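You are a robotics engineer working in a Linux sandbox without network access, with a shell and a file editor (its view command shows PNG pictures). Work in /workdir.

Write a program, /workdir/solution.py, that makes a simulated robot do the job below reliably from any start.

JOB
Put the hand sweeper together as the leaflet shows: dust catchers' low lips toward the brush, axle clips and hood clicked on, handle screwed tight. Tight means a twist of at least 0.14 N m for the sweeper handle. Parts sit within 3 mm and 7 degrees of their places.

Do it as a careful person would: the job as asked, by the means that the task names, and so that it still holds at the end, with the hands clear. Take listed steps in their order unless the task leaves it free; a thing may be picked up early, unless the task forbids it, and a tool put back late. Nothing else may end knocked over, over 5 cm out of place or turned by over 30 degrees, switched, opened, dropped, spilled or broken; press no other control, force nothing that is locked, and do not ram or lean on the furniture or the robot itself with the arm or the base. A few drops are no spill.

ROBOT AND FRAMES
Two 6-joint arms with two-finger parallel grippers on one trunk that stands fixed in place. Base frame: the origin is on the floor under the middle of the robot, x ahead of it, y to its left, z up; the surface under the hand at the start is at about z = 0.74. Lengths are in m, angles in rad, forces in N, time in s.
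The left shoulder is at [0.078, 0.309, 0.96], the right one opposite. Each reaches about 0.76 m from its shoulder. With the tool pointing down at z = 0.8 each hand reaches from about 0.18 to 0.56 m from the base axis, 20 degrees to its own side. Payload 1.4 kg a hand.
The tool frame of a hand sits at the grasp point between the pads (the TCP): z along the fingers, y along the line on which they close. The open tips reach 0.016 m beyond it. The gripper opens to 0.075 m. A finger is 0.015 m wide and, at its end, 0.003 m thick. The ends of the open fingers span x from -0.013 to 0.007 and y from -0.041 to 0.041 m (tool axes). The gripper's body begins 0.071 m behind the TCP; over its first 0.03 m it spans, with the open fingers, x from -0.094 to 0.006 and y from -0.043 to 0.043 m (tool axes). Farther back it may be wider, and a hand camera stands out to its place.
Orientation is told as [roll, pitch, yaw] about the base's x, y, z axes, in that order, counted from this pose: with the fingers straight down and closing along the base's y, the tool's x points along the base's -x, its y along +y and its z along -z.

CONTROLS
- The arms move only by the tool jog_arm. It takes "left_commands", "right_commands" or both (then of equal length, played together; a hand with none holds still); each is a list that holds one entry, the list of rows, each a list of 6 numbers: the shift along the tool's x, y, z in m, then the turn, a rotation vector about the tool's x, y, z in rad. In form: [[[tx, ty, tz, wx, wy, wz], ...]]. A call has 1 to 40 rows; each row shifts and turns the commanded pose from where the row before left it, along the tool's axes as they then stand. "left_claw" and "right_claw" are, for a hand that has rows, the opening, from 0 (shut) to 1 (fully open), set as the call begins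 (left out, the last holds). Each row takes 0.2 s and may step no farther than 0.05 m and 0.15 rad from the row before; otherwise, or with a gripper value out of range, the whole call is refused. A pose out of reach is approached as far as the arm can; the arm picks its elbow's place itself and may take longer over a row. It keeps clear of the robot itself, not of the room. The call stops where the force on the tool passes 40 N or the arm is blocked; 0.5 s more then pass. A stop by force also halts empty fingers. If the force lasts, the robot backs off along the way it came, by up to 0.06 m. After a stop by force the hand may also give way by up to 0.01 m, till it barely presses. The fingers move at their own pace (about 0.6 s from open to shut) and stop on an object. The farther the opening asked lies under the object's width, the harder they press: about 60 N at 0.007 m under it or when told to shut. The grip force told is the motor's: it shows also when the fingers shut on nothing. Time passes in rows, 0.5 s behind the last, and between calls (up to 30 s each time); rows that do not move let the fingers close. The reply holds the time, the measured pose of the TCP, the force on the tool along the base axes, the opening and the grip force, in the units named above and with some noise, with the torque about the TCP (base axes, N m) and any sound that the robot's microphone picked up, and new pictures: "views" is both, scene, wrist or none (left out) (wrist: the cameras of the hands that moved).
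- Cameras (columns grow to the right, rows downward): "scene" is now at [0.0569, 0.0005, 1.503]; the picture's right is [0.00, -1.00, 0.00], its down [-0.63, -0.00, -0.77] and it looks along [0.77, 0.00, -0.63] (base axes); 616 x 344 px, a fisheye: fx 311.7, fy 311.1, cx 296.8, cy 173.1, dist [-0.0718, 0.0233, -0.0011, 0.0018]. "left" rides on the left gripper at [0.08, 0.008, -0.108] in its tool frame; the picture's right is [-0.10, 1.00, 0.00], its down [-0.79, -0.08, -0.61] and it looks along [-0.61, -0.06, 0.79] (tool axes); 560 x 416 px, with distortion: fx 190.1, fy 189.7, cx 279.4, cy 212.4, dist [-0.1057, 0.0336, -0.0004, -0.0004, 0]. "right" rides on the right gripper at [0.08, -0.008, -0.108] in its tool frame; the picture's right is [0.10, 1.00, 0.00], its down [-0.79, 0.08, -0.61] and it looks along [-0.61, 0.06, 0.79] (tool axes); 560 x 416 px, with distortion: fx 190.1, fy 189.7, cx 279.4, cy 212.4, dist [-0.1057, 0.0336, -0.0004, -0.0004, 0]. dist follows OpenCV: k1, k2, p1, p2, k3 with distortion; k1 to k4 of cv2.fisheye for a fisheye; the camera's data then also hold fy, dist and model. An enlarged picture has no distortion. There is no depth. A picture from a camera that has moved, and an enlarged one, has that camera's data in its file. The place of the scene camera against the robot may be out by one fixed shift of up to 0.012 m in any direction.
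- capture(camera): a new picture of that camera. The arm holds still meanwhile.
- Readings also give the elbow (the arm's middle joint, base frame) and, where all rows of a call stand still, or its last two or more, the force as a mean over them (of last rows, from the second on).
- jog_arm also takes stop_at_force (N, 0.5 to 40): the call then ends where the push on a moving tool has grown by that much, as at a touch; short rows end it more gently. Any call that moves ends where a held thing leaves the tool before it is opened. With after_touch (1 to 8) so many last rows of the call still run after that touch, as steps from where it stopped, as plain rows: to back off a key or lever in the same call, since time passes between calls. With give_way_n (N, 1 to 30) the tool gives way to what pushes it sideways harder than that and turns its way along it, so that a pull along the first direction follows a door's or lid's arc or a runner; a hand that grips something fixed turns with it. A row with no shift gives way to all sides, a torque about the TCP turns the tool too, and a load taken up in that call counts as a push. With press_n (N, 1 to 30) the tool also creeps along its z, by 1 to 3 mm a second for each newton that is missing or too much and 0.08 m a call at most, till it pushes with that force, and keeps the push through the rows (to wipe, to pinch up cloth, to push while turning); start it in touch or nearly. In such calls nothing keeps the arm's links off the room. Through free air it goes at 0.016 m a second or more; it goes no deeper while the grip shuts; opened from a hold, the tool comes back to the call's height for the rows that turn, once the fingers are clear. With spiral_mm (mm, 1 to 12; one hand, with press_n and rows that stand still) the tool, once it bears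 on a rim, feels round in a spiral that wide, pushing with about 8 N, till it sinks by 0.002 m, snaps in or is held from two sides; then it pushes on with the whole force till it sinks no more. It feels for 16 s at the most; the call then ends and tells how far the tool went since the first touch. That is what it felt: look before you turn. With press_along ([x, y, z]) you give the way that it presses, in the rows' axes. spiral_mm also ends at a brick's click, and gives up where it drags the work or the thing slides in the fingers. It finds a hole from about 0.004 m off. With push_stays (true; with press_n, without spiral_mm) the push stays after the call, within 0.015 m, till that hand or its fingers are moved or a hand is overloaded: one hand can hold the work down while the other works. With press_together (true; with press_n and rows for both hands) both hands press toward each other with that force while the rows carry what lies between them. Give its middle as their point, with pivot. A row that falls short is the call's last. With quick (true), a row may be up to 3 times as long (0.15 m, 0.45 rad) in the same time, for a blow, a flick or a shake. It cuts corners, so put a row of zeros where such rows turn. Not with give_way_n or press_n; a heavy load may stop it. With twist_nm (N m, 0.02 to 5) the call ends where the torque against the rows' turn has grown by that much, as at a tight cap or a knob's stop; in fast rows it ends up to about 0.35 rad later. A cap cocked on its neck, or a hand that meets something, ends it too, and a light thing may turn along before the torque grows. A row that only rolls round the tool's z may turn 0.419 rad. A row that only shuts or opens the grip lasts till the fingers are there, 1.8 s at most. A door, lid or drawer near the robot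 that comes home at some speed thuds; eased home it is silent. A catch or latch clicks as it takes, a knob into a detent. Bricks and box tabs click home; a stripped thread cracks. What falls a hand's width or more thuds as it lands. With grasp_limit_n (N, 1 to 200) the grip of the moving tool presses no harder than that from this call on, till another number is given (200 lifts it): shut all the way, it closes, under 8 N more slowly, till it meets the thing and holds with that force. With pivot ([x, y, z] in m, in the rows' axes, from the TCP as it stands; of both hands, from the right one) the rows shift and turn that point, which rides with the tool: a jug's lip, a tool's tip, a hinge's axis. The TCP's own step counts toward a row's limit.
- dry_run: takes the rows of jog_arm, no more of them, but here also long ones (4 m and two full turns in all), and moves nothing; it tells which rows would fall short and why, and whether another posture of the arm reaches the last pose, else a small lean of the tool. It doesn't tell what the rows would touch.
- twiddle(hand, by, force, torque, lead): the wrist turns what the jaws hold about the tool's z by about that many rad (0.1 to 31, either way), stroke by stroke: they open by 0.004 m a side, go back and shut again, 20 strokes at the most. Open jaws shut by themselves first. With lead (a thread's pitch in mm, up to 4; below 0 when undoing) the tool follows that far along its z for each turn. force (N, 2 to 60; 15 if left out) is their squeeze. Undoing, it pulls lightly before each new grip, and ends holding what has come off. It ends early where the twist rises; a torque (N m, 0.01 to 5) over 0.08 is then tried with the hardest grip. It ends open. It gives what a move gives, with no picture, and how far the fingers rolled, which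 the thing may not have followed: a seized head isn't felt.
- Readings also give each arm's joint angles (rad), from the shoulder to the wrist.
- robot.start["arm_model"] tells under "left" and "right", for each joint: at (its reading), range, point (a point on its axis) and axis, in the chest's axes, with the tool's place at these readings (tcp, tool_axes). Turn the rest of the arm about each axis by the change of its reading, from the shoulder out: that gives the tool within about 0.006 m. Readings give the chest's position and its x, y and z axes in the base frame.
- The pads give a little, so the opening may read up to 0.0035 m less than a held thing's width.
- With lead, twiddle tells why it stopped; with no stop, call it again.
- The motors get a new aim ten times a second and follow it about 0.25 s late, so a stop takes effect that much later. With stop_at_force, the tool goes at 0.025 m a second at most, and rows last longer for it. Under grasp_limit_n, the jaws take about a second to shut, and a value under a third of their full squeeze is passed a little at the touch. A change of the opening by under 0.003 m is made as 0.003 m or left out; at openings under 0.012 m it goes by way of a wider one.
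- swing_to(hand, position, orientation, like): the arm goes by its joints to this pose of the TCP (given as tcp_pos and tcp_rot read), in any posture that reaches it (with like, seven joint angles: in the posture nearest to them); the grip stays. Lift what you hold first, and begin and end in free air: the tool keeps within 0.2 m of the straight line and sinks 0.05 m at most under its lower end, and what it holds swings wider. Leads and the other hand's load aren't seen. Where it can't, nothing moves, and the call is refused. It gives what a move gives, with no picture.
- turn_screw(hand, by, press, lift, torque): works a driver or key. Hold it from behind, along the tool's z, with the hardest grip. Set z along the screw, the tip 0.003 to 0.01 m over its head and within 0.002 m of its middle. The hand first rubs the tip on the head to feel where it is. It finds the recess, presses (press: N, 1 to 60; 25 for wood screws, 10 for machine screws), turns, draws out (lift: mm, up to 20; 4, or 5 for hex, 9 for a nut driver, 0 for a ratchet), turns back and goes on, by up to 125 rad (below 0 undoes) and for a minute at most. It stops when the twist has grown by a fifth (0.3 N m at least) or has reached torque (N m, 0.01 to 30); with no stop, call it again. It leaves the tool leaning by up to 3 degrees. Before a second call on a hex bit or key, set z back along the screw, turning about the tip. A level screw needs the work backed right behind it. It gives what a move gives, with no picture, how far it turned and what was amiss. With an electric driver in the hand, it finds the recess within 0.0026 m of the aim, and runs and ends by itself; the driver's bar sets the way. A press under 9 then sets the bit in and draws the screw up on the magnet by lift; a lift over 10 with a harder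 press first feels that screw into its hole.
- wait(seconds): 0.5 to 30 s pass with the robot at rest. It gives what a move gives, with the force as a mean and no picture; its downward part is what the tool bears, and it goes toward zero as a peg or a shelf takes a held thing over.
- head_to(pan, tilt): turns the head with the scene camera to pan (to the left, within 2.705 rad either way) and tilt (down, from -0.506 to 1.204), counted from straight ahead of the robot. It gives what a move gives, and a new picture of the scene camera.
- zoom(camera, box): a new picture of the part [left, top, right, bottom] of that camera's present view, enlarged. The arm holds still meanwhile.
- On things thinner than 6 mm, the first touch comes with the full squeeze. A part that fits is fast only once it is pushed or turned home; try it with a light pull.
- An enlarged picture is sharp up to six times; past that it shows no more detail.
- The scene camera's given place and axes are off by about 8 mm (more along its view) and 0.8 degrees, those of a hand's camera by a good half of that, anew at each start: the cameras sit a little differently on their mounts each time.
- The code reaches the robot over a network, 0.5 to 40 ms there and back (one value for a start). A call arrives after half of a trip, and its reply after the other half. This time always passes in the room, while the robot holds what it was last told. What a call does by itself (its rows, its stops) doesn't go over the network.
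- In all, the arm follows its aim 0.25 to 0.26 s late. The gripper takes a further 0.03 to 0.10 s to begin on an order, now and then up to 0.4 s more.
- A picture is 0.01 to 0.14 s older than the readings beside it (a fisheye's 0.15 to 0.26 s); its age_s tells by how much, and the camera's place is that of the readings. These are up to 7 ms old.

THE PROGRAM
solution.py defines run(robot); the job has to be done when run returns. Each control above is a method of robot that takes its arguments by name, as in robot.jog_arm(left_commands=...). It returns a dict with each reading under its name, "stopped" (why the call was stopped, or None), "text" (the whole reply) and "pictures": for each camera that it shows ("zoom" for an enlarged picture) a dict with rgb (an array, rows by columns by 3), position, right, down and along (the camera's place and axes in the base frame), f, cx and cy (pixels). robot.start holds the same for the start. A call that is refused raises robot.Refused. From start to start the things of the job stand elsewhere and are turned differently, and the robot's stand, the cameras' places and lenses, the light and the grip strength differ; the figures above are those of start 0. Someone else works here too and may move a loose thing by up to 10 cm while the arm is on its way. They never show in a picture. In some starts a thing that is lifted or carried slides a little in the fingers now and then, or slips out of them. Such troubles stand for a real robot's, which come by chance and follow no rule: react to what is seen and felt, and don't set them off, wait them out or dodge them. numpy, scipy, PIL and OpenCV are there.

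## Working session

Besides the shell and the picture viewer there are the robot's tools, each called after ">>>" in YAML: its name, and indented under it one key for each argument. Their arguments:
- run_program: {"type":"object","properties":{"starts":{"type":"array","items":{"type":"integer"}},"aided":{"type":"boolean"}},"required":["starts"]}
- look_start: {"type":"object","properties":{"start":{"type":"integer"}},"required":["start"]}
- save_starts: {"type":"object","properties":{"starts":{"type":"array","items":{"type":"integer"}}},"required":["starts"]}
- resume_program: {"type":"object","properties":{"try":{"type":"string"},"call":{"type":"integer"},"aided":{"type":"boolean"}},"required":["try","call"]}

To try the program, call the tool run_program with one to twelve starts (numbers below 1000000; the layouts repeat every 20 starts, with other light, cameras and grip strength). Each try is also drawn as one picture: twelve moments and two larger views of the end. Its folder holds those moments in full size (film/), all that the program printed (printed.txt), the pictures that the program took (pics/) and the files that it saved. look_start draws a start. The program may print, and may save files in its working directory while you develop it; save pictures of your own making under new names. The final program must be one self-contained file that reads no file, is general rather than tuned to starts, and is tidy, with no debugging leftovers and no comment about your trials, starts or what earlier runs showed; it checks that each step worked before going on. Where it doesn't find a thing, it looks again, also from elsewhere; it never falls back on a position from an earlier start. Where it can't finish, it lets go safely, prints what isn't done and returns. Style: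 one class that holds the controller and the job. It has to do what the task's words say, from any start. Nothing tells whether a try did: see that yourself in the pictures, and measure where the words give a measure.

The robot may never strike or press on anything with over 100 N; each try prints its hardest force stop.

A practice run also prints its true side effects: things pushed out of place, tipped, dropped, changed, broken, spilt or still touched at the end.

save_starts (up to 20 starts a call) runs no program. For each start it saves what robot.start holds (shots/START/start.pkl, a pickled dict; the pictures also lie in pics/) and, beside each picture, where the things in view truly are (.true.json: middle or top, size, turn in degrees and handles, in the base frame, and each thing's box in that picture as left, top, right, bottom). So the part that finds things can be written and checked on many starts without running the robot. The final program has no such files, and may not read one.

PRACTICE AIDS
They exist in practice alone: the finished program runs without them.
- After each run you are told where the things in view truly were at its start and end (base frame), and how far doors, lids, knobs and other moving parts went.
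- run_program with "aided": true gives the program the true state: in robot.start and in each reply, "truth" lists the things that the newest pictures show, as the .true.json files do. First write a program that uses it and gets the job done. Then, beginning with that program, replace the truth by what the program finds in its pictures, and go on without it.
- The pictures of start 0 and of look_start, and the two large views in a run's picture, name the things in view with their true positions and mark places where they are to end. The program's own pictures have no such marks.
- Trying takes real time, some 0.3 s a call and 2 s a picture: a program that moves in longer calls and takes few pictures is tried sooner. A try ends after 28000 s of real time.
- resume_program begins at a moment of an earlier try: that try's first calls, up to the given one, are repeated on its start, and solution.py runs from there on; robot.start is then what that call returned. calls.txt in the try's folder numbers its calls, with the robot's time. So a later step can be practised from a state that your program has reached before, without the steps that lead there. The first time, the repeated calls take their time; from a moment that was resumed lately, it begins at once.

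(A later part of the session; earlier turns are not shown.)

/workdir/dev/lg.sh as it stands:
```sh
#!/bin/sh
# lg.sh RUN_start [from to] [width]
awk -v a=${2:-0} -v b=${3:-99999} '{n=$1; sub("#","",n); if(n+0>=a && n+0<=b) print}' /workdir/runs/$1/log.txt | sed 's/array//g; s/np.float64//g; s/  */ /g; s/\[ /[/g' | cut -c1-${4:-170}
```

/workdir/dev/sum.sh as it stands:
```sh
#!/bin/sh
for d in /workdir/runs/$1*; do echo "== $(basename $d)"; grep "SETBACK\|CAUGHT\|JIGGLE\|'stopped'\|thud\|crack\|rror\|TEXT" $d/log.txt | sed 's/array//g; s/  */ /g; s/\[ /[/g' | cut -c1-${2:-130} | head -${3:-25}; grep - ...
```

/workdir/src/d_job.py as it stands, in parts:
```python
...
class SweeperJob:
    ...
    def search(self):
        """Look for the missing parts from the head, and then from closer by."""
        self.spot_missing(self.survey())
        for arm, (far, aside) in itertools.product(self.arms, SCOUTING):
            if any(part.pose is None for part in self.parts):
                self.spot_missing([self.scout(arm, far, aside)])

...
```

>>> run_program:
  starts: [1000,1001,1002,1003,1004,1005,1006,1007,1035,1055,1037,1038]

```text
start 1000: the program ran to its end; ended at 929 s after 503 calls; force stops 0; side effects: none; picture: runs/055_start1000/film.png
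truly, at the start (base frame, m): brush roller middle [0.352, -0.117, 0.769], turned 0.0 degrees; sweeper wheel middle [0.362, 0.238, 0.769], turned 0.0 degrees; sweeper wheel middle [0.362, 0.178, 0.769], turned 0.0 degrees; sweeper wheel middle [0.362, 0.118, 0.769], turned 0.0 degrees; sweeper wheel middle [0.362, 0.058, 0.769], turned 0.0 degrees; brush comb middle [0.417, -0.117, 0.769], turned -90.0 degrees; brush comb middle [0.457, -0.117, 0.769], turned -90.0 degrees; dust catcher middle [0.331, 0.354, 0.772], turned 84.0 degrees; dust catcher middle [0.422, 0.423, 0.772], turned -90.0 degrees; axle clip middle [0.538, -0.096, 0.753], turned -118.0 degrees; axle clip middle [0.604, -0.042, 0.753], turned 2.0 degrees; sweeper hood middle [0.544, 0.423, 0.777], turned -90.0 degrees; sweeper handle middle [0.597, -0.217, 0.82], turned -90.0 degrees; sweeper work board middle [0.472, 0.148, 0.756], turned -90.0 degrees; sweeper frame middle [0.512, 0.148, 0.766], turned -90.0 degrees
truly, at the end (base frame, m): dust catcher middle [0.462, 0.148, 0.776], turned -90.0 degrees; axle clip middle [0.512, 0.229, 0.788], turned -90.0 degrees; axle clip middle [0.512, 0.067, 0.788], turned -90.0 degrees; sweeper hood middle [0.512, 0.148, 0.799], turned -90.0 degrees; sweeper handle middle [0.512, 0.148, 0.883], turned -30.0 degrees
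The handle is tight with a twist of 0.34 N m.
The sweeper is put together.

start 1001: the program ran to its end; ended at 979 s after 512 calls; force stops 0; side effects: none; picture: runs/055_start1001/film.png
truly, at the start (base frame, m): brush roller middle [0.352, -0.117, 0.769], turned 0.0 degrees; sweeper wheel middle [0.362, 0.238, 0.769], turned 0.0 degrees; sweeper wheel middle [0.362, 0.178, 0.769], turned 0.0 degrees; sweeper wheel middle [0.362, 0.118, 0.769], turned 0.0 degrees; sweeper wheel middle [0.362, 0.058, 0.769], turned 0.0 degrees; brush comb middle [0.417, -0.117, 0.769], turned -90.0 degrees; brush comb middle [0.457, -0.117, 0.769], turned -90.0 degrees; dust catcher middle [0.321, 0.41, 0.772], turned -112.0 degrees; dust catcher middle [0.422, 0.423, 0.772], turned -90.0 degrees; axle clip middle [0.507, -0.097, 0.768], turned 0.0 degrees; axle clip middle [0.557, -0.097, 0.768], turned 0.0 degrees; sweeper hood middle [0.544, 0.423, 0.777], turned -90.0 degrees; sweeper handle middle [0.597, -0.217, 0.82], turned -90.0 degrees; sweeper work board middle [0.472, 0.148, 0.756], turned -90.0 degrees; sweeper frame middle [0.512, 0.148, 0.766], turned -90.0 degrees
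truly, at the end (base frame, m): dust catcher middle [0.461, 0.149, 0.776], turned -90.0 degrees; dust catcher middle [0.563, 0.149, 0.776], turned 89.0 degrees; sweeper hood middle [0.512, 0.148, 0.799], turned -90.0 degrees; sweeper handle middle [0.512, 0.148, 0.883], turned -31.0 degrees
The handle is tight with a twist of 0.43 N m.
The sweeper is put together.

start 1002: the program ran to its end; ended at 1149 s after 598 calls; force stops 0; side effects: none; picture: runs/055_start1002/film.png
truly, at the start (base frame, m): brush roller middle [0.402, -0.117, 0.769], turned 0.0 degrees; sweeper wheel middle [0.411, 0.238, 0.769], turned 0.0 degrees; sweeper wheel middle [0.412, 0.178, 0.769], turned 0.0 degrees; sweeper wheel middle [0.412, 0.118, 0.769], turned 0.0 degrees; sweeper wheel middle [0.412, 0.058, 0.769], turned 0.0 degrees; brush comb middle [0.467, -0.117, 0.769], turned -90.0 degrees; brush comb middle [0.507, -0.117, 0.769], turned -90.0 degrees; dust catcher middle [0.4, 0.423, 0.772], turned -90.0 degrees; dust catcher middle [0.472, 0.423, 0.772], turned -90.0 degrees; axle clip middle [0.566, -0.064, 0.759], turned -24.0 degrees; axle clip middle [0.661, -0.092, 0.753], turned -168.0 degrees; sweeper hood middle [0.594, 0.423, 0.777], turned -90.0 degrees; sweeper handle middle [0.647, -0.217, 0.82], turned -90.0 degrees; sweeper work board middle [0.522, 0.148, 0.756], turned -90.0 degrees
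truly, at the end (base frame, m): dust catcher middle [0.613, 0.148, 0.776], turned 89.0 degrees; dust catcher middle [0.511, 0.148, 0.776], turned -90.0 degrees; sweeper hood middle [0.562, 0.148, 0.799], turned -90.0 degrees; sweeper handle middle [0.562, 0.148, 0.883], turned -30.0 degrees
The handle is tight with a twist of 0.37 N m.
The sweeper is put together.

start 1003: the program ran to its end; ended at 967 s after 519 calls; force stops 0; side effects: none; picture: runs/055_start1003/film.png
truly, at the start (base frame, m): brush roller middle [0.302, -0.117, 0.769], turned 0.0 degrees; sweeper wheel middle [0.311, 0.238, 0.769], turned 0.0 degrees; sweeper wheel middle [0.312, 0.178, 0.769], turned 0.0 degrees; sweeper wheel middle [0.312, 0.118, 0.769], turned 0.0 degrees; sweeper wheel middle [0.312, 0.058, 0.769], turned 0.0 degrees; brush comb middle [0.367, -0.117, 0.769], turned -90.0 degrees; brush comb middle [0.407, -0.117, 0.769], turned -90.0 degrees; dust catcher middle [0.3, 0.423, 0.772], turned -90.0 degrees; dust catcher middle [0.372, 0.423, 0.772], turned -90.0 degrees; axle clip middle [0.565, 0.071, 0.753], turned 176.0 degrees; axle clip middle [0.557, -0.122, 0.753], turned 26.0 degrees; sweeper hood middle [0.494, 0.423, 0.777], turned -90.0 degrees; sweeper handle middle [0.547, -0.217, 0.82], turned -90.0 degrees; sweeper work board middle [0.422, 0.148, 0.756], turned -90.0 degrees; sweeper frame middle [0.462, 0.148, 0.766], turned -90.0 degrees; hand sweeper leaflet middle [0.726, -0.119, 0.873], turned -90.0 degrees
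truly, at the end (base frame, m): dust catcher middle [0.513, 0.149, 0.776], turned 90.0 degrees; dust catcher middle [0.411, 0.149, 0.776], turned -90.0 degrees; sweeper hood middle [0.462, 0.148, 0.799], turned -90.0 degrees; sweeper handle middle [0.462, 0.148, 0.883], turned -46.0 degrees
The handle is tight with a twist of 0.30 N m.
The sweeper is put together.

start 1004: the program ran to its end; ended at 1015 s after 562 calls; force stops 1, the hardest at 43 N; side effects: none; picture: runs/055_start1004/film.png
truly, at the start (base frame, m): brush roller middle [0.352, -0.117, 0.769], turned 0.0 degrees; sweeper wheel middle [0.362, 0.238, 0.769], turned 0.0 degrees; sweeper wheel middle [0.362, 0.178, 0.769], turned 0.0 degrees; sweeper wheel middle [0.362, 0.118, 0.769], turned 0.0 degrees; sweeper wheel middle [0.362, 0.058, 0.769], turned 0.0 degrees; brush comb middle [0.417, -0.117, 0.769], turned -90.0 degrees; brush comb middle [0.457, -0.117, 0.769], turned -90.0 degrees; dust catcher middle [0.356, 0.359, 0.772], turned 96.0 degrees; dust catcher middle [0.418, 0.453, 0.772], turned 89.0 degrees; axle clip middle [0.35, -0.004, 0.753], turned 91.0 degrees; axle clip middle [0.587, -0.123, 0.753], turned 25.0 degrees; sweeper hood middle [0.544, 0.423, 0.777], turned -90.0 degrees; sweeper handle middle [0.597, -0.217, 0.82], turned -90.0 degrees; sweeper work board middle [0.472, 0.148, 0.756], turned -90.0 degrees; sweeper frame middle [0.512, 0.148, 0.766], turned -90.0 degrees
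truly, at the end (base frame, m): sweeper wheel middle [0.477, 0.242, 0.77], turned 0.0 degrees; dust catcher middle [0.461, 0.148, 0.776], turned -90.0 degrees; sweeper hood middle [0.512, 0.148, 0.799], turned -90.0 degrees; sweeper handle middle [0.512, 0.148, 0.883], turned -30.0 degrees
The handle is tight with a twist of 0.29 N m.
The sweeper is put together.

start 1005: the program ran to its end; ended at 929 s after 498 calls; force stops 0; side effects: none; picture: runs/055_start1005/film.png
truly, at the start (base frame, m): brush roller middle [0.352, -0.117, 0.769], turned 0.0 degrees; sweeper wheel middle [0.362, 0.238, 0.769], turned 0.0 degrees; sweeper wheel middle [0.362, 0.178, 0.769], turned 0.0 degrees; sweeper wheel middle [0.362, 0.118, 0.769], turned 0.0 degrees; sweeper wheel middle [0.362, 0.058, 0.769], turned 0.0 degrees; brush comb middle [0.417, -0.117, 0.769], turned -90.0 degrees; brush comb middle [0.457, -0.117, 0.769], turned -90.0 degrees; dust catcher middle [0.324, 0.412, 0.772], turned 116.0 degrees; dust catcher middle [0.422, 0.423, 0.772], turned -90.0 degrees; axle clip middle [0.535, -0.104, 0.753], turned -131.0 degrees; axle clip middle [0.445, -0.002, 0.753], turned 95.0 degrees; sweeper hood middle [0.544, 0.423, 0.777], turned -90.0 degrees; sweeper handle middle [0.597, -0.217, 0.82], turned -90.0 degrees; sweeper work board middle [0.472, 0.148, 0.756], turned -90.0 degrees; sweeper frame middle [0.512, 0.148, 0.766], turned -90.0 degrees
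truly, at the end (base frame, m): axle clip middle [0.512, 0.067, 0.788], turned -90.0 degrees; axle clip middle [0.513, 0.229, 0.788], turned -90.0 degrees; sweeper hood middle [0.512, 0.148, 0.799], turned -90.0 degrees; sweeper handle middle [0.512, 0.148, 0.883], turned -31.0 degrees
The handle is tight with a twist of 0.30 N m.
The sweeper is put together.

start 1006: the program ran to its end; ended at 1125 s after 606 calls; force stops 0; side effects: none; picture: runs/055_start1006/film.png
truly, at the start (base frame, m): brush roller middle [0.352, -0.117, 0.769], turned 0.0 degrees; sweeper wheel middle [0.362, 0.238, 0.769], turned 0.0 degrees; sweeper wheel middle [0.362, 0.178, 0.769], turned 0.0 degrees; sweeper wheel middle [0.362, 0.118, 0.769], turned 0.0 degrees; sweeper wheel middle [0.362, 0.058, 0.769], turned 0.0 degrees; brush comb middle [0.417, -0.117, 0.769], turned -90.0 degrees; brush comb middle [0.457, -0.117, 0.769], turned -90.0 degrees; dust catcher middle [0.338, 0.497, 0.772], turned -100.0 degrees; dust catcher middle [0.422, 0.423, 0.772], turned -90.0 degrees; axle clip middle [0.507, -0.097, 0.768], turned 0.0 degrees; axle clip middle [0.59, -0.038, 0.754], turned -137.0 degrees; sweeper hood middle [0.544, 0.423, 0.777], turned -90.0 degrees; sweeper handle middle [0.597, -0.217, 0.82], turned -90.0 degrees; sweeper work board middle [0.472, 0.148, 0.756], turned -90.0 degrees; sweeper frame middle [0.512, 0.148, 0.766], turned -90.0 degrees
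truly, at the end (base frame, m): dust catcher middle [0.563, 0.147, 0.776], turned 90.0 degrees; dust catcher middle [0.462, 0.148, 0.776], turned -90.0 degrees; sweeper hood middle [0.512, 0.148, 0.799], turned -90.0 degrees; sweeper handle middle [0.512, 0.148, 0.883], turned -31.0 degrees
The handle is tight with a twist of 0.35 N m.
The sweeper is put together.

start 1007: the program ran to its end; ended at 1056 s after 598 calls; force stops 0; side effects: none; picture: runs/055_start1007/film.png
truly, at the start (base frame, m): brush roller middle [0.352, -0.167, 0.769], turned 0.0 degrees; sweeper wheel middle [0.362, 0.188, 0.769], turned 0.0 degrees; sweeper wheel middle [0.362, 0.128, 0.769], turned 0.0 degrees; sweeper wheel middle [0.362, 0.068, 0.769], turned 0.0 degrees; sweeper wheel middle [0.362, 0.008, 0.769], turned 0.0 degrees; brush comb middle [0.417, -0.167, 0.769], turned -90.0 degrees; brush comb middle [0.457, -0.167, 0.769], turned -90.0 degrees; dust catcher middle [0.332, 0.329, 0.772], turned -103.0 degrees; dust catcher middle [0.422, 0.373, 0.772], turned -90.0 degrees; axle clip middle [0.507, -0.147, 0.768], turned 0.0 degrees; axle clip middle [0.582, -0.153, 0.753], turned 46.0 degrees; sweeper hood middle [0.544, 0.373, 0.777], turned -90.0 degrees; sweeper handle middle [0.597, -0.267, 0.82], turned -90.0 degrees; sweeper work board middle [0.472, 0.098, 0.756], turned -90.0 degrees; sweeper frame middle [0.512, 0.098, 0.766], turned -90.0 degrees
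truly, at the end (base frame, m): dust catcher middle [0.563, 0.098, 0.776], turned 90.0 degrees; dust catcher middle [0.463, 0.098, 0.776], turned -90.0 degrees; sweeper hood middle [0.513, 0.098, 0.799], turned -90.0 degrees; sweeper handle middle [0.513, 0.098, 0.883], turned -46.0 degrees
The handle is tight with a twist of 0.34 N m.
The sweeper is put together.

start 1035: the program ran to its end; ended at 976 s after 513 calls; force stops 0; side effects: none; picture: runs/055_start1035/film.png
truly, at the start (base frame, m): brush roller middle [0.302, -0.167, 0.769], turned 0.0 degrees; sweeper wheel middle [0.312, 0.188, 0.769], turned 0.0 degrees; sweeper wheel middle [0.312, 0.128, 0.769], turned 0.0 degrees; sweeper wheel middle [0.312, 0.068, 0.769], turned 0.0 degrees; sweeper wheel middle [0.312, 0.008, 0.769], turned 0.0 degrees; brush comb middle [0.367, -0.167, 0.769], turned -90.0 degrees; brush comb middle [0.407, -0.167, 0.769], turned -90.0 degrees; dust catcher middle [0.256, 0.306, 0.771], turned -84.0 degrees; dust catcher middle [0.372, 0.373, 0.772], turned -90.0 degrees; axle clip middle [0.569, -0.132, 0.753], turned 175.0 degrees; axle clip middle [0.484, -0.105, 0.757], turned -176.0 degrees; sweeper hood middle [0.494, 0.373, 0.777], turned -90.0 degrees; sweeper handle middle [0.547, -0.267, 0.82], turned -90.0 degrees; sweeper work board middle [0.422, 0.098, 0.756], turned -90.0 degrees; sweeper frame middle [0.462, 0.098, 0.766], turned -90.0 degrees
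truly, at the end (base frame, m): dust catcher middle [0.412, 0.098, 0.776], turned -90.0 degrees; dust catcher middle [0.513, 0.097, 0.776], turned 90.0 degrees; sweeper hood middle [0.462, 0.098, 0.799], turned -90.0 degrees; sweeper handle middle [0.462, 0.098, 0.883], turned -59.0 degrees
The handle is tight with a twist of 0.30 N m.
The sweeper is put together.

start 1055: the program ran to its end; ended at 997 s after 542 calls; force stops 0; side effects: none; picture: runs/055_start1055/film.png
truly, at the start (base frame, m): brush roller middle [0.302, -0.167, 0.769], turned 0.0 degrees; sweeper wheel middle [0.312, 0.188, 0.769], turned 0.0 degrees; sweeper wheel middle [0.312, 0.128, 0.769], turned 0.0 degrees; sweeper wheel middle [0.312, 0.068, 0.769], turned 0.0 degrees; sweeper wheel middle [0.312, 0.008, 0.769], turned 0.0 degrees; brush comb middle [0.367, -0.167, 0.769], turned -90.0 degrees; brush comb middle [0.407, -0.167, 0.769], turned -90.0 degrees; dust catcher middle [0.256, 0.306, 0.771], turned -84.0 degrees; dust catcher middle [0.372, 0.373, 0.772], turned -90.0 degrees; axle clip middle [0.569, -0.132, 0.753], turned 175.0 degrees; axle clip middle [0.484, -0.105, 0.757], turned -176.0 degrees; sweeper hood middle [0.494, 0.373, 0.777], turned -90.0 degrees; sweeper handle middle [0.547, -0.267, 0.82], turned -90.0 degrees; sweeper work board middle [0.422, 0.098, 0.756], turned -90.0 degrees; sweeper frame middle [0.462, 0.098, 0.766], turned -90.0 degrees
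truly, at the end (base frame, m): dust catcher middle [0.412, 0.098, 0.776], turned -90.0 degrees; dust catcher middle [0.513, 0.098, 0.776], turned 90.0 degrees; sweeper hood middle [0.462, 0.098, 0.799], turned -90.0 degrees; sweeper handle middle [0.462, 0.098, 0.883], turned -60.0 degrees
The handle is tight with a twist of 0.33 N m.
The sweeper is put together.

start 1037: the program ran to its end; ended at 923 s after 495 calls; force stops 0; side effects: none; picture: runs/055_start1037/film.png
truly, at the start (base frame, m): brush roller middle [0.302, -0.117, 0.769], turned 0.0 degrees; sweeper wheel middle [0.311, 0.238, 0.769], turned 0.0 degrees; sweeper wheel middle [0.312, 0.178, 0.769], turned 0.0 degrees; sweeper wheel middle [0.312, 0.118, 0.769], turned 0.0 degrees; sweeper wheel middle [0.312, 0.058, 0.769], turned 0.0 degrees; brush comb middle [0.367, -0.117, 0.769], turned -90.0 degrees; brush comb middle [0.407, -0.117, 0.769], turned -90.0 degrees; dust catcher middle [0.255, 0.5, 0.771], turned -105.0 degrees; dust catcher middle [0.372, 0.423, 0.772], turned -90.0 degrees; axle clip middle [0.48, -0.13, 0.753], turned 31.0 degrees; axle clip middle [0.507, -0.097, 0.768], turned 0.0 degrees; sweeper hood middle [0.494, 0.423, 0.777], turned -90.0 degrees; sweeper handle middle [0.547, -0.217, 0.82], turned -90.0 degrees; sweeper work board middle [0.422, 0.148, 0.756], turned -90.0 degrees; sweeper frame middle [0.462, 0.148, 0.766], turned -90.0 degrees
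truly, at the end (base frame, m): dust catcher middle [0.412, 0.148, 0.776], turned -90.0 degrees; dust catcher middle [0.513, 0.148, 0.776], turned 90.0 degrees; sweeper hood middle [0.462, 0.148, 0.799], turned -90.0 degrees; sweeper handle middle [0.462, 0.148, 0.883], turned -45.0 degrees
The handle is tight with a twist of 0.47 N m.
The sweeper is put together.

start 1038: the program ran to its end; ended at 1092 s after 572 calls; force stops 0; side effects: none; picture: runs/055_start1038/film.png
truly, at the start (base frame, m): brush roller middle [0.402, -0.117, 0.769], turned 0.0 degrees; sweeper wheel middle [0.412, 0.238, 0.769], turned 0.0 degrees; sweeper wheel middle [0.412, 0.178, 0.769], turned 0.0 degrees; sweeper wheel middle [0.412, 0.118, 0.769], turned 0.0 degrees; sweeper wheel middle [0.412, 0.058, 0.769], turned 0.0 degrees; brush comb middle [0.467, -0.117, 0.769], turned -90.0 degrees; brush comb middle [0.507, -0.117, 0.769], turned -90.0 degrees; dust catcher middle [0.374, 0.493, 0.772], turned -108.0 degrees; dust catcher middle [0.472, 0.423, 0.772], turned -90.0 degrees; axle clip middle [0.684, -0.043, 0.752], turned 8.0 degrees; axle clip middle [0.607, -0.097, 0.768], turned 0.0 degrees; sweeper hood middle [0.594, 0.423, 0.777], turned -90.0 degrees; sweeper handle middle [0.647, -0.217, 0.82], turned -90.0 degrees; sweeper work board middle [0.522, 0.148, 0.756], turned -90.0 degrees; sweeper frame middle [0.562, 0.148, 0.766], turned -90.0 degrees
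truly, at the end (base frame, m): dust catcher middle [0.581, 0.134, 0.776], turned 86.0 degrees; dust catcher middle [0.48, 0.142, 0.776], turned -94.0 degrees; sweeper hood middle [0.531, 0.138, 0.799], turned -94.0 degrees; sweeper handle middle [0.531, 0.138, 0.883], turned -49.0 degrees
The handle is tight with a twist of 0.30 N m.
The sweeper is put together.
```

```bash
cd /workdir && cp dev/final_051.py solution.py && dev/sum.sh 055 170 14
```

```text
== 055_start1000
The sweeper is put together.
== 055_start1001
 #231 jog_arm {'stopped': 'stopped in row 2 (right hand): the arm was blocked; the commanded pose is now the measured one'}
 #232 jog_arm {'stopped': 'stopped in row 5 (right hand): the arm was blocked; the commanded pose is now the measured one', 'heard': 'snap'}
 #402 jog_arm {'stopped': 'stopped in row 2 (left hand): the arm was blocked; the commanded pose is now the measured one', 'heard': 'snap'}
The sweeper is put together.
== 055_start1002
 #294 jog_arm {'stopped': 'stopped in row 2 (left hand): the arm was blocked; the commanded pose is now the measured one'}
 #295 jog_arm {'stopped': 'stopped in row 5 (left hand): the arm was blocked; the commanded pose is now the measured one', 'heard': 'snap'}
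#304 t562 SETBACK the dust catcher lies otherwise than it seemed
 #489 jog_arm {'stopped': 'stopped in row 2 (left hand): the arm was blocked; the commanded pose is now the measured one', 'heard': 'snap'}
The sweeper is put together.
== 055_start1003
#301 t540 CAUGHT dust catcher l 8 from [-1.1 0.3 41.4 0.5 -0. 0. ] to [-2.3 -1.9 22.1 0.6 1.7 -0.1] push 3.5 [[0.6, -0.4, 0.2], [2.0, -1.3, 0.5], [0.4, -0.6, -0.7], [-1.0
The sweeper is put together.
== 055_start1004
 #420 jog_arm {'stopped': 'stopped in row 2 (left hand): the arm was blocked; the commanded pose is now the measured one'}
 #421 jog_arm {'stopped': 'stopped in row 6 (left hand): the arm was blocked; the commanded pose is now the measured one'}
 #422 jog_arm {'stopped': 'stopped in row 6 (left hand): the force on the tool passed its limit at 43 N (the readings are from after the stop); the commanded pose is now 
#422 t695 CAUGHT hood l 20 from [-1.9 -0. 18.3 0. 0.6 -0.1] to [4.2 -0.4 0.9 0.1 -0.4 -0.2] push 3.5 [[-1.4, -0.3, -1.4], [-2.2, -0.0, -1.6], [-0.5, -0.6, 0.0], [0.5, -1.
#423 t697 SETBACK the hood does not click on
The sweeper is put together.
== 055_start1005
The sweeper is put together.
== 055_start1006
#209 t394 SETBACK the fingers missed the axle clip
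 #287 jog_arm {'stopped': 'stopped in row 2 (right hand): the arm was blocked; the commanded pose is now the measured one'}
 #288 jog_arm {'stopped': 'stopped in row 5 (right hand): the arm was blocked; the commanded pose is now the measured one', 'heard': 'snap'}
The sweeper is put together.
== 055_start1007
#213 t376 CAUGHT axle clip l 9 from [-0.6 0.1 19.7 0.3 0.3 -0. ] to [1.7 -1.4 6.3 0.1 0.6 -0. ] push 3.5 [[1.8, -0.7, -0.5], [-0.3, -0.5, -0.4], [-0.6, -0.4, 1.1], [1.6, 
#309 t537 CAUGHT dust catcher l 48 from [-3.7 1.8 33.5 1. 0.8 0. ] to [1.3 -2.9 22.7 -0.2 0.1 -0.2] push 3.5 [[-3.7, 1.8, -4.5], [-3.7, 1.8, -1.5], [-0.5, 1.1, 0.4], [0.8
#418 t696 CAUGHT brush comb r 53 from [-1.6 -1.1 28.6 -0.6 0.5 0.1] to [-0.8 2.1 7.2 -0.6 0.8 0.2] push 8 [[-1.7, -1.2, -2.5], [-0.7, -0.0, 0.4], [-0.7, -0.2, -1.1], [0.4
#432 t712 CAUGHT brush comb r 53 from [0.7 0.6 31.2 0.1 0.1 0. ] to [-1.4 0.4 3.8 -0.6 1.3 0.3] push 8 [[-0.4, -1.0, -3.0], [0.7, 0.3, 0.5], [0.7, 0.4, 2.0], [1.1, 0.4, 2
The sweeper is put together.
== 055_start1035
#274 t505 SETBACK the dust catcher lies otherwise than it seemed
The sweeper is put together.
== 055_start1037
#183 t342 CAUGHT axle clip l 9 from [0. 0.2 20.1 -0.1 -0.1 0. ] to [1.5 -0.2 6.9 -0.1 0.5 0.1] push 3.5 [[-0.8, -0.2, -0.3], [-0.1, -0.3, -0.1], [0.5, -0.2, 0.3], [1.9, 0
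#316 t566 CAUGHT brush comb l 29 from [-0.2 0.2 28.6 0.7 0.1 0.1] to [-1.3 -3.3 6.6 0.1 1.4 -0.3] push 8 [[1.1, -0.2, 0.4], [-0.5, 0.6, -1.2], [-1.1, 0.4, -0.1], [-0.2, 0
The sweeper is put together.
== 055_start1038
 #237 jog_arm {'stopped': 'stopped in row 10 (right hand): the arm was blocked (hand on something outside); the commanded pose is now the measured one'}
#237 t477 SETBACK the right arm stopped: stopped in row 10 (right hand): the arm was blocked (hand on something outside); the commanded pose is now the measured one
#244 t489 SETBACK the axle clip lies otherwise than it seemed
 #471 jog_arm {'stopped': 'stopped in row 2 (left hand): the arm was blocked; the commanded pose is now the measured one', 'heard': 'snap'}
The sweeper is put together.
== 055_start1055
#120 t222 CAUGHT wheel l 9 from [-1.3 0.9 38.2 -0.4 0.6 -0. ] to [2.1 -1.4 20.5 -0.3 0.6 -0. ] push 3.5 [[-0.4, 0.6, 0.0], [-1.1, 1.1, -1.2], [-0.3, 0.6, 0.1], [1.1, -0.8
The sweeper is put together.
```

```bash
cd /workdir && python3 - <<'E'
import re
for l in open('/workdir/runs/055_start1038/log.txt'):
    m=re.search(r'surprise \[([^\]]*)\]',l)
    big=m and max(abs(float(x)) for x in m.group(1).split()[:3])>5
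    if big or re.search('PICK|PULL|SETBACK|UNSURE|CAUGHT|plan|heard',l):
        print(re.sub(r' +',' ',l.replace('array','').replace('np.float64','').rstrip())[:200])
E
```

```text
#11 t48 look right [(0.86, 365)] at [ 45.23 -190.3 179.04] surprise [-3.85 1.44 6.08 -2.82 -2.97 3. ]
#14 t56 look left [(0.82, 311)] at [ 59.44 186.44 171.17] surprise [ 9.41 -5.28 1.25 0.13 0.44 -1.88]
#14 t56 plan wheel (0.7, 'left', 'put', ([76., 94., 24., 0., 0., 0.])) cpu 0.1
#14 t56 plan wheel (0.7, 'left', 'put', ([76., 94., 24., 0., 0., 0.])) cpu 0.1
#14 t56 PICK left wheel [-110.5 90. 20.5 0. 0. 0. ] tool [ 0. -30. 0.]
#23 t71 plan wheel (0.4, 'left', 'put', ([76., 94., 24., 0., 0., 0.])) cpu 0.1
#46 t101 plan wheel (0.1, 'left', 'put', ([ 4.01, 93.97, 23.97, 0.02, -0.01, 0.03])) cpu 0.2
#46 t101 plan wheel (0.1, 'left', 'put', ([ 4.01, 93.97, 23.97, 0.02, -0.01, 0.03])) cpu 0.2
#46 t101 PICK left wheel [-110.5 30. 20.5 0. 0. 0. ] tool [ 0. -10. 0.]
#54 t117 plan wheel (0.0, 'left', 'put', ([ 4.01, 93.97, 23.97, 0.02, -0.01, 0.03])) cpu 0.1
#72 t141 plan wheel (2.3, 'left', 'put', ([ 76.22, -93.93, 23.93, 0.03, -15.01, 0.09])) cpu 0.2
#72 t141 plan wheel (2.3, 'left', 'put', ([ 76.22, -93.93, 23.93, 0.03, -15.01, 0.09])) cpu 0.2
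#72 t141 PICK left wheel [-110.5 -30. 20.5 0. 0. 0. ] tool [ 0. -30. 0.]
#82 t157 plan wheel (0.8, 'left', 'put', ([ 76.22, -93.93, 23.93, 0.03, -15.01, 0.09])) cpu 0.1
#99 t182 plan wheel (0.7, 'left', 'put', ([ 4.16, -94.09, 23.92, 0.02, -0.01, 0.13])) cpu 0.3
#99 t182 PICK left wheel [-110.5 -90. 20.5 0. 0. 0. ] tool [ 0. -30. 0.]
#109 t198 plan wheel (0.4, 'left', 'put', ([ 4.16, -94.09, 23.92, 0.02, -0.01, 0.13])) cpu 0.3
#126 t222 plan brush roller (1.3, 'left', 'put', ([ 39.95, -0.04, 20.48, 0.03, -15.01, 0.04])) cpu 0.6
#126 t222 PICK left brush roller [-120.5 -265.3 20.2 0. 0. 0. ] tool [ 0. -30. -90.]
#135 t237 plan brush roller (0.6, 'left', 'put', ([ 39.95, -0.04, 20.48, 0.03, -15.01, 0.04])) cpu 0.5
#152 t266 plan axle clip (17.2, 'right', 'lay', ([ -40., -144., 3., 0., 0., 180.])) cpu 2.6
#152 t266 plan axle clip ((50.7), 'right', 'drag', ([ 100.08, -224.88, 5.2 , 96.5 , 0. , 102.48])) cpu 3.5
#152 t266 PICK right axle clip [ 85.82 -245.49 7.38 0. -0.01 90.01] tool [ 0.01 -40. -0. ]
#165 t296 plan axle clip (14.2, 'right', 'lay', ([ -40., -144., 3., 0., 0., 180.])) cpu 1.7
#171 t314 plan axle clip (1.2, 'left', 'put', ([ 39.91, 80.96, 28.04, -0.03, 0.01, 179.99])) cpu 0.3
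#171 t314 plan axle clip ((41.2), 'right', 'drag', ([ 91.29, -194.91, 5.2 , 96.5 , 0. , 102.28])) cpu 2.2
#171 t314 PICK left axle clip [ -40. -144. 3. 0. 0. 180.] tool [ -0. -20. -0.]
#180 t337 plan axle clip (0.6, 'left', 'put', ([ 39.91, 80.96, 28.04, -0.03, 0.01, 179.99])) cpu 0.0
 #194 jog_arm {'heard': 'snap'}
#198 t362 plan axle clip ((41.3), 'right', 'drag', ([ 91.29, -194.91, 5.2 , 96.5 , 0. , 102.28])) cpu 2.1
#198 t362 PULL right axle clip [ 151.23 -192.61 7.12 105.5 1.39 97.18] tool [ 179.17 -197.73 16.03 54.19 -25.09 -51.13] [-68. 0. 0.] to [ 91.29 -194.91 5.2 96.5 0. 102.28]
#202 t374 look UNSURE right [(0.87, 26)] at [ 174.09 -199.71 64.64] surprise [ 0. 0. 0.11 0. -0. -0. ]
#202 t374 look UNSURE right [(0.87, 26)] at [ 174.09 -199.71 64.64] surprise [-0.53 -0.09 -0.02 -0.04 -0.07 0.08]
#206 t379 look UNSURE right [(0.86, 19)] at [ 187.73 -195.39 41.03] surprise [-0.13 -0.7 -0.33 0. 0.05 -0.04]
#206 t379 look UNSURE right [(0.86, 19)] at [ 187.73 -195.39 41.03] surprise [-0.33 -0.81 -0.5 -0.03 -0.03 0.15]
#212 t389 plan axle clip ((42.7), 'right', 'drag', ([ 77.5 , -195.47, 5.2 , 96.5 , 0. , 106.32])) cpu 6.4
#212 t389 PULL right axle clip [ 136.84 -192.58 5.23 96.06 -0.13 99.45] tool [ 161.04 -192.01 17.4 -45.9 -22.52 116.99] [-65. 0. 0.] to [ 77.5 -195.47 5.2 96.5 0. 106.32]
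#214 t406 look right [(0.93, 346)] at [ 159.88 -190.35 126.58] surprise [-2.6 5.46 1.69 0.37 -0.07 0.9 ]
#229 t427 plan axle clip (31.2, 'right', 'pass', ([-114.79, -154.7 , 117.61, 70.65, -7.33, 168.21])) cpu 3.1
#229 t427 PICK right axle clip [ 106.33 -194.78 5.33 95.95 -0.17 100.07] tool [ 0.24 -44.05 9.9 ]
#237 t477 SETBACK the right arm stopped: stopped in row 10 (right hand): the arm was blocked (hand on something outside); the commanded pose is now the measured one
#240 t482 plan axle clip (40.8, 'right', 'lay', ([ 40., -360., 3., 0., 0., -150.])) cpu 1.2
#240 t482 PICK right axle clip [ 111.42 -193.07 0.86 -47.17 0.15 98.88] tool [ -0.21 -43.17 9.02]
#244 t489 look right [(0.14, 254), (0.17, 248), (0.77, 190)] at [ 135.23 -178.98 70.5 ] surprise [41.83 18.31 3.25 -0.49 -0.63 3.73]
#244 t489 look right [(0.14, 254), (0.17, 248), (0.77, 190)] at [ 135.23 -178.98 70.5 ] surprise [41.77 18.16 3.96 -0.52 -0.73 3.79]
#244 t489 SETBACK the axle clip lies otherwise than it seemed
#246 t505 plan axle clip (14.0, 'right', 'pass', ([ -74.58, -149.37, 119.22, 68.25, -5.27, 170.42])) cpu 0.2
#246 t505 PICK right axle clip [ 107.77 -193.96 5.48 95.2 -0.1 99.91] tool [ 0.13 -40.8 9.82]
#254 t518 plan axle clip (9.2, 'right', 'pass', ([ -73.18, -148.35, 119.09, 68.02, -4.96, 170.49])) cpu 0.1
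#256 t524 look right [(0.81, 473)] at [ -71.08 -150.12 131.14] surprise [ 2.42 -7.93 0.87 -0.2 0.85 -0.08]
#269 t546 plan axle clip (0.9, 'left', 'put', ([ 39.91, -81.03, 27.92, -0.03, 0.01, -180. ])) cpu 0.0
 #283 jog_arm {'heard': 'snap'}
#287 t572 plan dust catcher (16.8, 'left', 'lay', ([-120., 216., 0., 0., 0., 180.])) cpu 0.5
#287 t572 plan dust catcher (16.8, 'left', 'lay', ([ -80., 216., 0., 0., 0., -150.])) cpu 1.0
#287 t572 PICK left dust catcher [-148.02 345.68 0. 0.19 -0. -17.9 ] tool [ -0. -10.19 72.1 ]
#290 t578 look UNSURE left [(0.84, 12)] at [-151.78 343.67 91.1 ] surprise [-0.01 0. -0. 0. 0. 0. ]
#290 t578 look UNSURE left [(0.84, 12)] at [-151.78 343.67 91.1 ] surprise [-0.22 -0.59 -0.16 -0.12 -0.02 0.02]
#294 t582 look UNSURE left [(0.55, 13)] at [-152.76 341.44 68.9 ] surprise [ 0.02 0.07 0.01 0.01 0.01 -0.01]
#294 t582 look UNSURE left [(0.55, 13)] at [-152.76 341.44 68.9 ] surprise [-0.08 -0.38 -0.44 -0.11 0.06 0.02]
#299 t587 look UNSURE left [(0.67, 9)] at [-153.23 341.88 74.26] surprise [ 0.07 0.05 -0. 0. 0. 0.01]
#299 t587 look UNSURE left [(0.67, 9)] at [-153.23 341.88 74.26] surprise [-0.22 -0.46 -0.2 -0.09 -0. 0.01]
#299 t587 plan dust catcher (13.8, 'left', 'lay', ([-120., 216., 0., 0., 0., 180.])) cpu 0.4
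#306 t607 plan dust catcher (0.7, 'left', 'put', ([ 90.88, -0.03, 4. , -0.03, 0.01, 179.99])) cpu 0.1
#306 t607 plan dust catcher (16.8, 'left', 'lay', ([ -80., 324., 0., 0., 0., -150.])) cpu 0.6
#306 t607 PICK left dust catcher [-120. 216. 0. 0. 0. 180.] tool [ 0. -30. -0.]
#315 t626 plan dust catcher (0.4, 'left', 'put', ([ 90.88, -0.03, 4. , -0.03, 0.01, 179.99])) cpu 0.0
#334 t652 plan dust catcher (0.1, 'left', 'put', ([-11.11, 0.03, 4.01, 0.03, -0.01, -0.05])) cpu 0.2
#334 t652 PICK left dust catcher [-49.17 276.14 -1.01 0.25 -0.36 0.14] tool [ 0.25 -10.36 0.09]
#342 t669 plan dust catcher (0.0, 'left', 'put', ([-11.11, 0.03, 4.01, 0.03, -0.01, -0.05])) cpu 0.1
#365 t698 plan brush comb (2.0, 'left', 'put', ([64.92, -0.03, 17.52, 0.02, -0.02, -0.03])) cpu 0.1
#365 t698 plan brush comb (2.4, 'left', 'put', ([64.92, -0.03, 17.52, 0.02, -0.02, -0.03])) cpu 0.1
#365 t698 PICK left brush comb [ -55.1 -265.4 2. 0. 0. 0. ] tool [ 0. -40. 0.]
#373 t711 plan brush comb (1.0, 'left', 'put', ([64.92, -0.03, 17.52, 0.02, -0.02, -0.03])) cpu 0.1
#397 t744 plan brush comb (2.5, 'left', 'put', ([14.33, 0.1 , 17.42, 0.02, 0.02, -0.19])) cpu 0.2
#397 t744 PICK left brush comb [ -15.1 -265.4 2. 0. 0. 0. ] tool [ 0. -40. 0.]
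#413 t763 plan brush comb (1.0, 'left', 'put', ([14.33, 0.1 , 17.42, 0.02, 0.02, -0.19])) cpu 0.2
#432 t794 plan hood (3.7, 'left', 'put', ([39.09, -0.17, 22.04, 0.03, 0.07, -0.34])) cpu 0.6
#432 t794 PICK left hood [ 71.86 275.41 0.22 0.24 -0.27 0.01] tool [ 0.25 -20.27 -0.08]
#445 t815 plan hood (1.2, 'left', 'put', ([39.09, -0.17, 22.04, 0.03, 0.07, -0.34])) cpu 0.4
 #471 jog_arm {'stopped': 'stopped in row 2 (left hand): the arm was blocked; the commanded pose is now the measured one', 'heard': 'snap'}
#474 t856 plan handle (0.5, 'right', 'put', ([39.82, -0.2 , 73.18, 0.07, 0.03, 44.97])) cpu 0.3
#474 t856 PICK right handle [ 125. -365. 4. 0. 0. 0.] tool [ 0. -65. 0.]
#480 t866 look UNSURE right [(0.5, 14)] at [ 101.65 -364.53 173.71] surprise [ 0.02 -0.05 0.11 -0.01 -0.01 -0.02]
#480 t866 look UNSURE right [(0.5, 14)] at [ 101.65 -364.53 173.71] surprise [-0.67 0.2 0.51 -0.02 -0.03 0.19]
#487 t875 plan handle (0.2, 'right', 'put', ([39.82, -0.2 , 73.18, 0.07, 0.03, 44.97])) cpu 0.2
```

```bash
cd /workdir && dev/lg.sh 055_start1038 196 247 230; ls runs/055_start1038/ov | grep jpg | awk -F. '$1>=198 && $1<=250' | tr '\n' ' '; python3 - <<'E'
import pickle,numpy as np
np.set_printoptions(precision=3,suppress=True,linewidth=200)
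T=pickle.load(open('/workdir/runs/055_start1038/trace.pkl','rb'))
for x in T:
    if 229<=x[0]<=243:print(' ',x[0],x[1],x[2],'goal',x[3],'told',x[4],'F',x[8],'op',round(x[9],1))
E
```

```text
#198 t362 == checkpoint axle clip
#198 t362 plan axle clip ((41.3), 'right', 'drag', ([91.29, -194.91, 5.2 , 96.5 , 0. , 102.28])) cpu 2.1
#198 t362 PULL right axle clip [151.23 -192.61 7.12 105.5 1.39 97.18] tool [179.17 -197.73 16.03 54.19 -25.09 -51.13] [-68. 0. 0.] to [91.29 -194.91 5.2 96.5 0. 102.28]
#202 t374 look UNSURE right [(0.87, 26)] at [174.09 -199.71 64.64] surprise [0. 0. 0.11 0. -0. -0. ]
#202 t374 look UNSURE right [(0.87, 26)] at [174.09 -199.71 64.64] surprise [-0.53 -0.09 -0.02 -0.04 -0.07 0.08]
#202 t374 find axle clip [(0.95, 147), (0.29, 178), (0.3, 172), (0.94, 146), (0.32, 173)] [157.34 -190.77 9.54 108.44 -0.9 101.24]
#206 t379 look UNSURE right [(0.86, 19)] at [187.73 -195.39 41.03] surprise [-0.13 -0.7 -0.33 0. 0.05 -0.04]
#206 t379 look UNSURE right [(0.86, 19)] at [187.73 -195.39 41.03] surprise [-0.33 -0.81 -0.5 -0.03 -0.03 0.15]
#206 t379 refit axle clip [(0.93, 161)] [157.33 -190.19 9.75 108.33 -1.05 101.75] by [-0.01 0.58 0.21 0.16 -0.07 0.51]
#212 t389 look right [(0.71, 209)] at [126.28 -196.47 51.91] surprise [-1.92 -3.02 -3.87 -0.96 0.28 -0.4 ]
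#212 t389 find axle clip [(0.09, 259), (0.86, 197), (0.01, 249), (0.88, 195), (0.87, 197)] [136.84 -192.58 5.23 96.06 -0.13 99.45]
#212 t389 plan axle clip ((42.7), 'right', 'drag', ([77.5 , -195.47, 5.2 , 96.5 , 0. , 106.32])) cpu 6.4
#212 t389 PULL right axle clip [136.84 -192.58 5.23 96.06 -0.13 99.45] tool [161.04 -192.01 17.4 -45.9 -22.52 116.99] [-65. 0. 0.] to [77.5 -195.47 5.2 96.5 0. 106.32]
#214 t406 look right [(0.93, 346)] at [159.88 -190.35 126.58] surprise [-2.6 5.46 1.69 0.37 -0.07 0.9 ]
#214 t406 find axle clip [(0.95, 160), (0.96, 164), (0.96, 161), (0.95, 164)] [136.37 -192. 5.25 96.23 0.01 99.21]
#216 t411 look right [(0.85, 112)] at [162.04 -197.2 41.19] surprise [1.36 -4.48 -0.43 -0.16 -0.2 -0.19]
#216 t411 refit axle clip [(0.79, 240)] [136.27 -191.83 5.45 95.55 0.19 99.28] by [-0.11 0.17 0.2 -0.07 -0.7 0.07]
#220 t414 look right [(0.84, 105)] at [156.95 -189.72 37.63] surprise [-0.5 -1.58 -0.89 -0.1 -0.04 -0.1 ]
#220 t414 refit axle clip [(0.77, 267)] [136.36 -192.48 5.65 95.46 0.23 99.27] by [0.09 -0.65 0.19 -0.03 -0.1 -0.01]
#224 t417 look right [(0.85, 113)] at [160.8 -193.83 42.33] surprise [-0.61 -0.37 0.26 -0.08 -0.08 0.03]
#224 t417 refit axle clip [(0.79, 246)] [136.36 -192.41 5.63 95.45 0.16 99.28] by [-0. 0.07 -0.02 0.07 0.01 0.01]
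#229 t427 look right [(0.79, 180)] at [105.81 -192.41 58.03] surprise [0.24 0.13 0.79 -0.01 -0.14 -0.23]
#229 t427 find axle clip [(0.05, 233), (0.05, 232), (0.92, 229), (0.87, 242), (0.87, 242), (0.87, 241), (0.88, 242), (0.86, 242), (0.38, 149), (0.3, 248), (0.28, 245), (0.0, 0), (0.0, 0), (0.45, 125), (0.44, 221), (0.31, 186), (0.
#229 t427 plan axle clip (31.2, 'right', 'pass', ([-114.79, -154.7 , 117.61, 70.65, -7.33, 168.21])) cpu 3.1
#229 t427 PICK right axle clip [106.33 -194.78 5.33 95.95 -0.17 100.07] tool [0.24 -44.05 9.9 ]
#231 t447 look right [(0.75, 194)] at [119.92 -190. 60.49] surprise [1.02 2.37 -1.56 0.35 -0.2 0.1 ]
#231 t447 find axle clip [(0.85, 233), (0.71, 266), (0.87, 233), (0.7, 267)] [108.22 -193.54 3.7 95.12 -0.43 99.94]
#235 t452 look right [(0.68, 213)] at [121.71 -194. 34.87] surprise [-0.1 -1.67 -0.4 -0.15 0.23 0.04]
#235 t452 refit axle clip [(0.43, 248)] [108.22 -193.54 3.7 95.12 -0.43 99.94] by [0. 0. 0. 0. 0. 0.]
#235 t452 find axle clip [(0.42, 252), (0.4, 252), (0.44, 242), (0.42, 242), (0.44, 234), (0.63, 214), (0.2, 406), (0.4, 278), (0.43, 243), (0.44, 235), (0.42, 237), (0.42, 209), (0.4, 274), (0.43, 252), (0.36, 275), (0.31, 250), 
 #237 jog_arm {'stopped': 'stopped in row 10 (right hand): the arm was blocked (hand on something outside); the commanded pose is now the measured one'}
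#237 t477 SETBACK the right arm stopped: stopped in row 10 (right hand): the arm was blocked (hand on something outside); the commanded pose is now the measured one
#237 t477 == checkpoint recover
#240 t482 plan axle clip (40.8, 'right', 'lay', ([40., -360., 3., 0., 0., -150.])) cpu 1.2
#240 t482 PICK right axle clip [111.42 -193.07 0.86 -47.17 0.15 98.88] tool [-0.21 -43.17 9.02]
#244 t489 look right [(0.14, 254), (0.17, 248), (0.77, 190)] at [135.23 -178.98 70.5 ] surprise [41.83 18.31 3.25 -0.49 -0.63 3.73]
#244 t489 look right [(0.14, 254), (0.17, 248), (0.77, 190)] at [135.23 -178.98 70.5 ] surprise [41.77 18.16 3.96 -0.52 -0.73 3.79]
#244 t489 find axle clip [(0.46, 166), (0.44, 331), (0.33, 330), (0.86, 290), (0.85, 290), (0.83, 290), (0.31, 284), (0.82, 290), (0.83, 290), (0.59, 166), (0.3, 234), (0.29, 237), (0.39, 257), (0.43, 331), (0.43, 335), (0.69, 267
#244 t489 SETBACK the axle clip lies otherwise than it seemed
#244 t489 == checkpoint recover
#246 t505 plan axle clip (14.0, 'right', 'pass', ([-74.58, -149.37, 119.22, 68.25, -5.27, 170.42])) cpu 0.2
#246 t505 PICK right axle clip [107.77 -193.96 5.48 95.2 -0.1 99.91] tool [0.13 -40.8 9.82]
0201.jpg 0202.jpg 0205.jpg 0206.jpg 0212.jpg 0214.jpg 0216.jpg 0220.jpg 0224.jpg 0229.jpg 0231.jpg 0235.jpg 0243.jpg 0244.jpg 0248.jpg 0250.jpg   230 right 23 goal [ 0.424  1.18   0.572  0.679 -0.137 -0.265] told [ 0.425  1.183  0.563  0.69  -0.14  -0.268] F [0.4 0.  0.7] op 44.6
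  232 right 2 goal [ 0.422  1.2    0.62   0.599 -0.139 -0.262] told [ 0.425  1.2    0.621  0.605 -0.14  -0.266] F [-2.7 -1.1  1.8] op 44.6
  233 right 1 goal [ 0.422  1.2    0.62   0.599 -0.139 -0.262] told [ 0.424  1.208  0.618  0.607 -0.143 -0.261] F [ 2.5  1.9 -0.1] op 44.6
  234 right 1 goal [ 0.422  1.2    0.62   0.599 -0.139 -0.262] told [ 0.421  1.203  0.636  0.576 -0.139 -0.261] F [ 4.3  3.3 -2. ] op 44.6
  237 right 92 goal [ 0.409  1.398  0.224  1.643  0.011 -0.019] told [ 0.409  1.398  0.224  1.643  0.011 -0.019] F [2.3 1.2 2.2] op 44.2
  238 right 4 goal [ 0.411  1.327  0.214  1.725  0.012 -0.021] told [ 0.414  1.319  0.224  1.709 -0.006 -0.03 ] F [ 2.4  0.3 -0.9] op 44.6
  239 right 15 goal [-0.218 -0.094  1.641  1.63   0.043  0.119] told [-0.202 -0.1    1.638  1.632  0.03   0.101] F [2.5 0.5 2. ] op 44.6
  242 right 19 goal [ 0.442  1.045  0.791  0.617 -0.165 -0.289] told [ 0.44   1.044  0.799  0.615 -0.163 -0.291] F [-6.5 -3.   0.3] op 44.6
```

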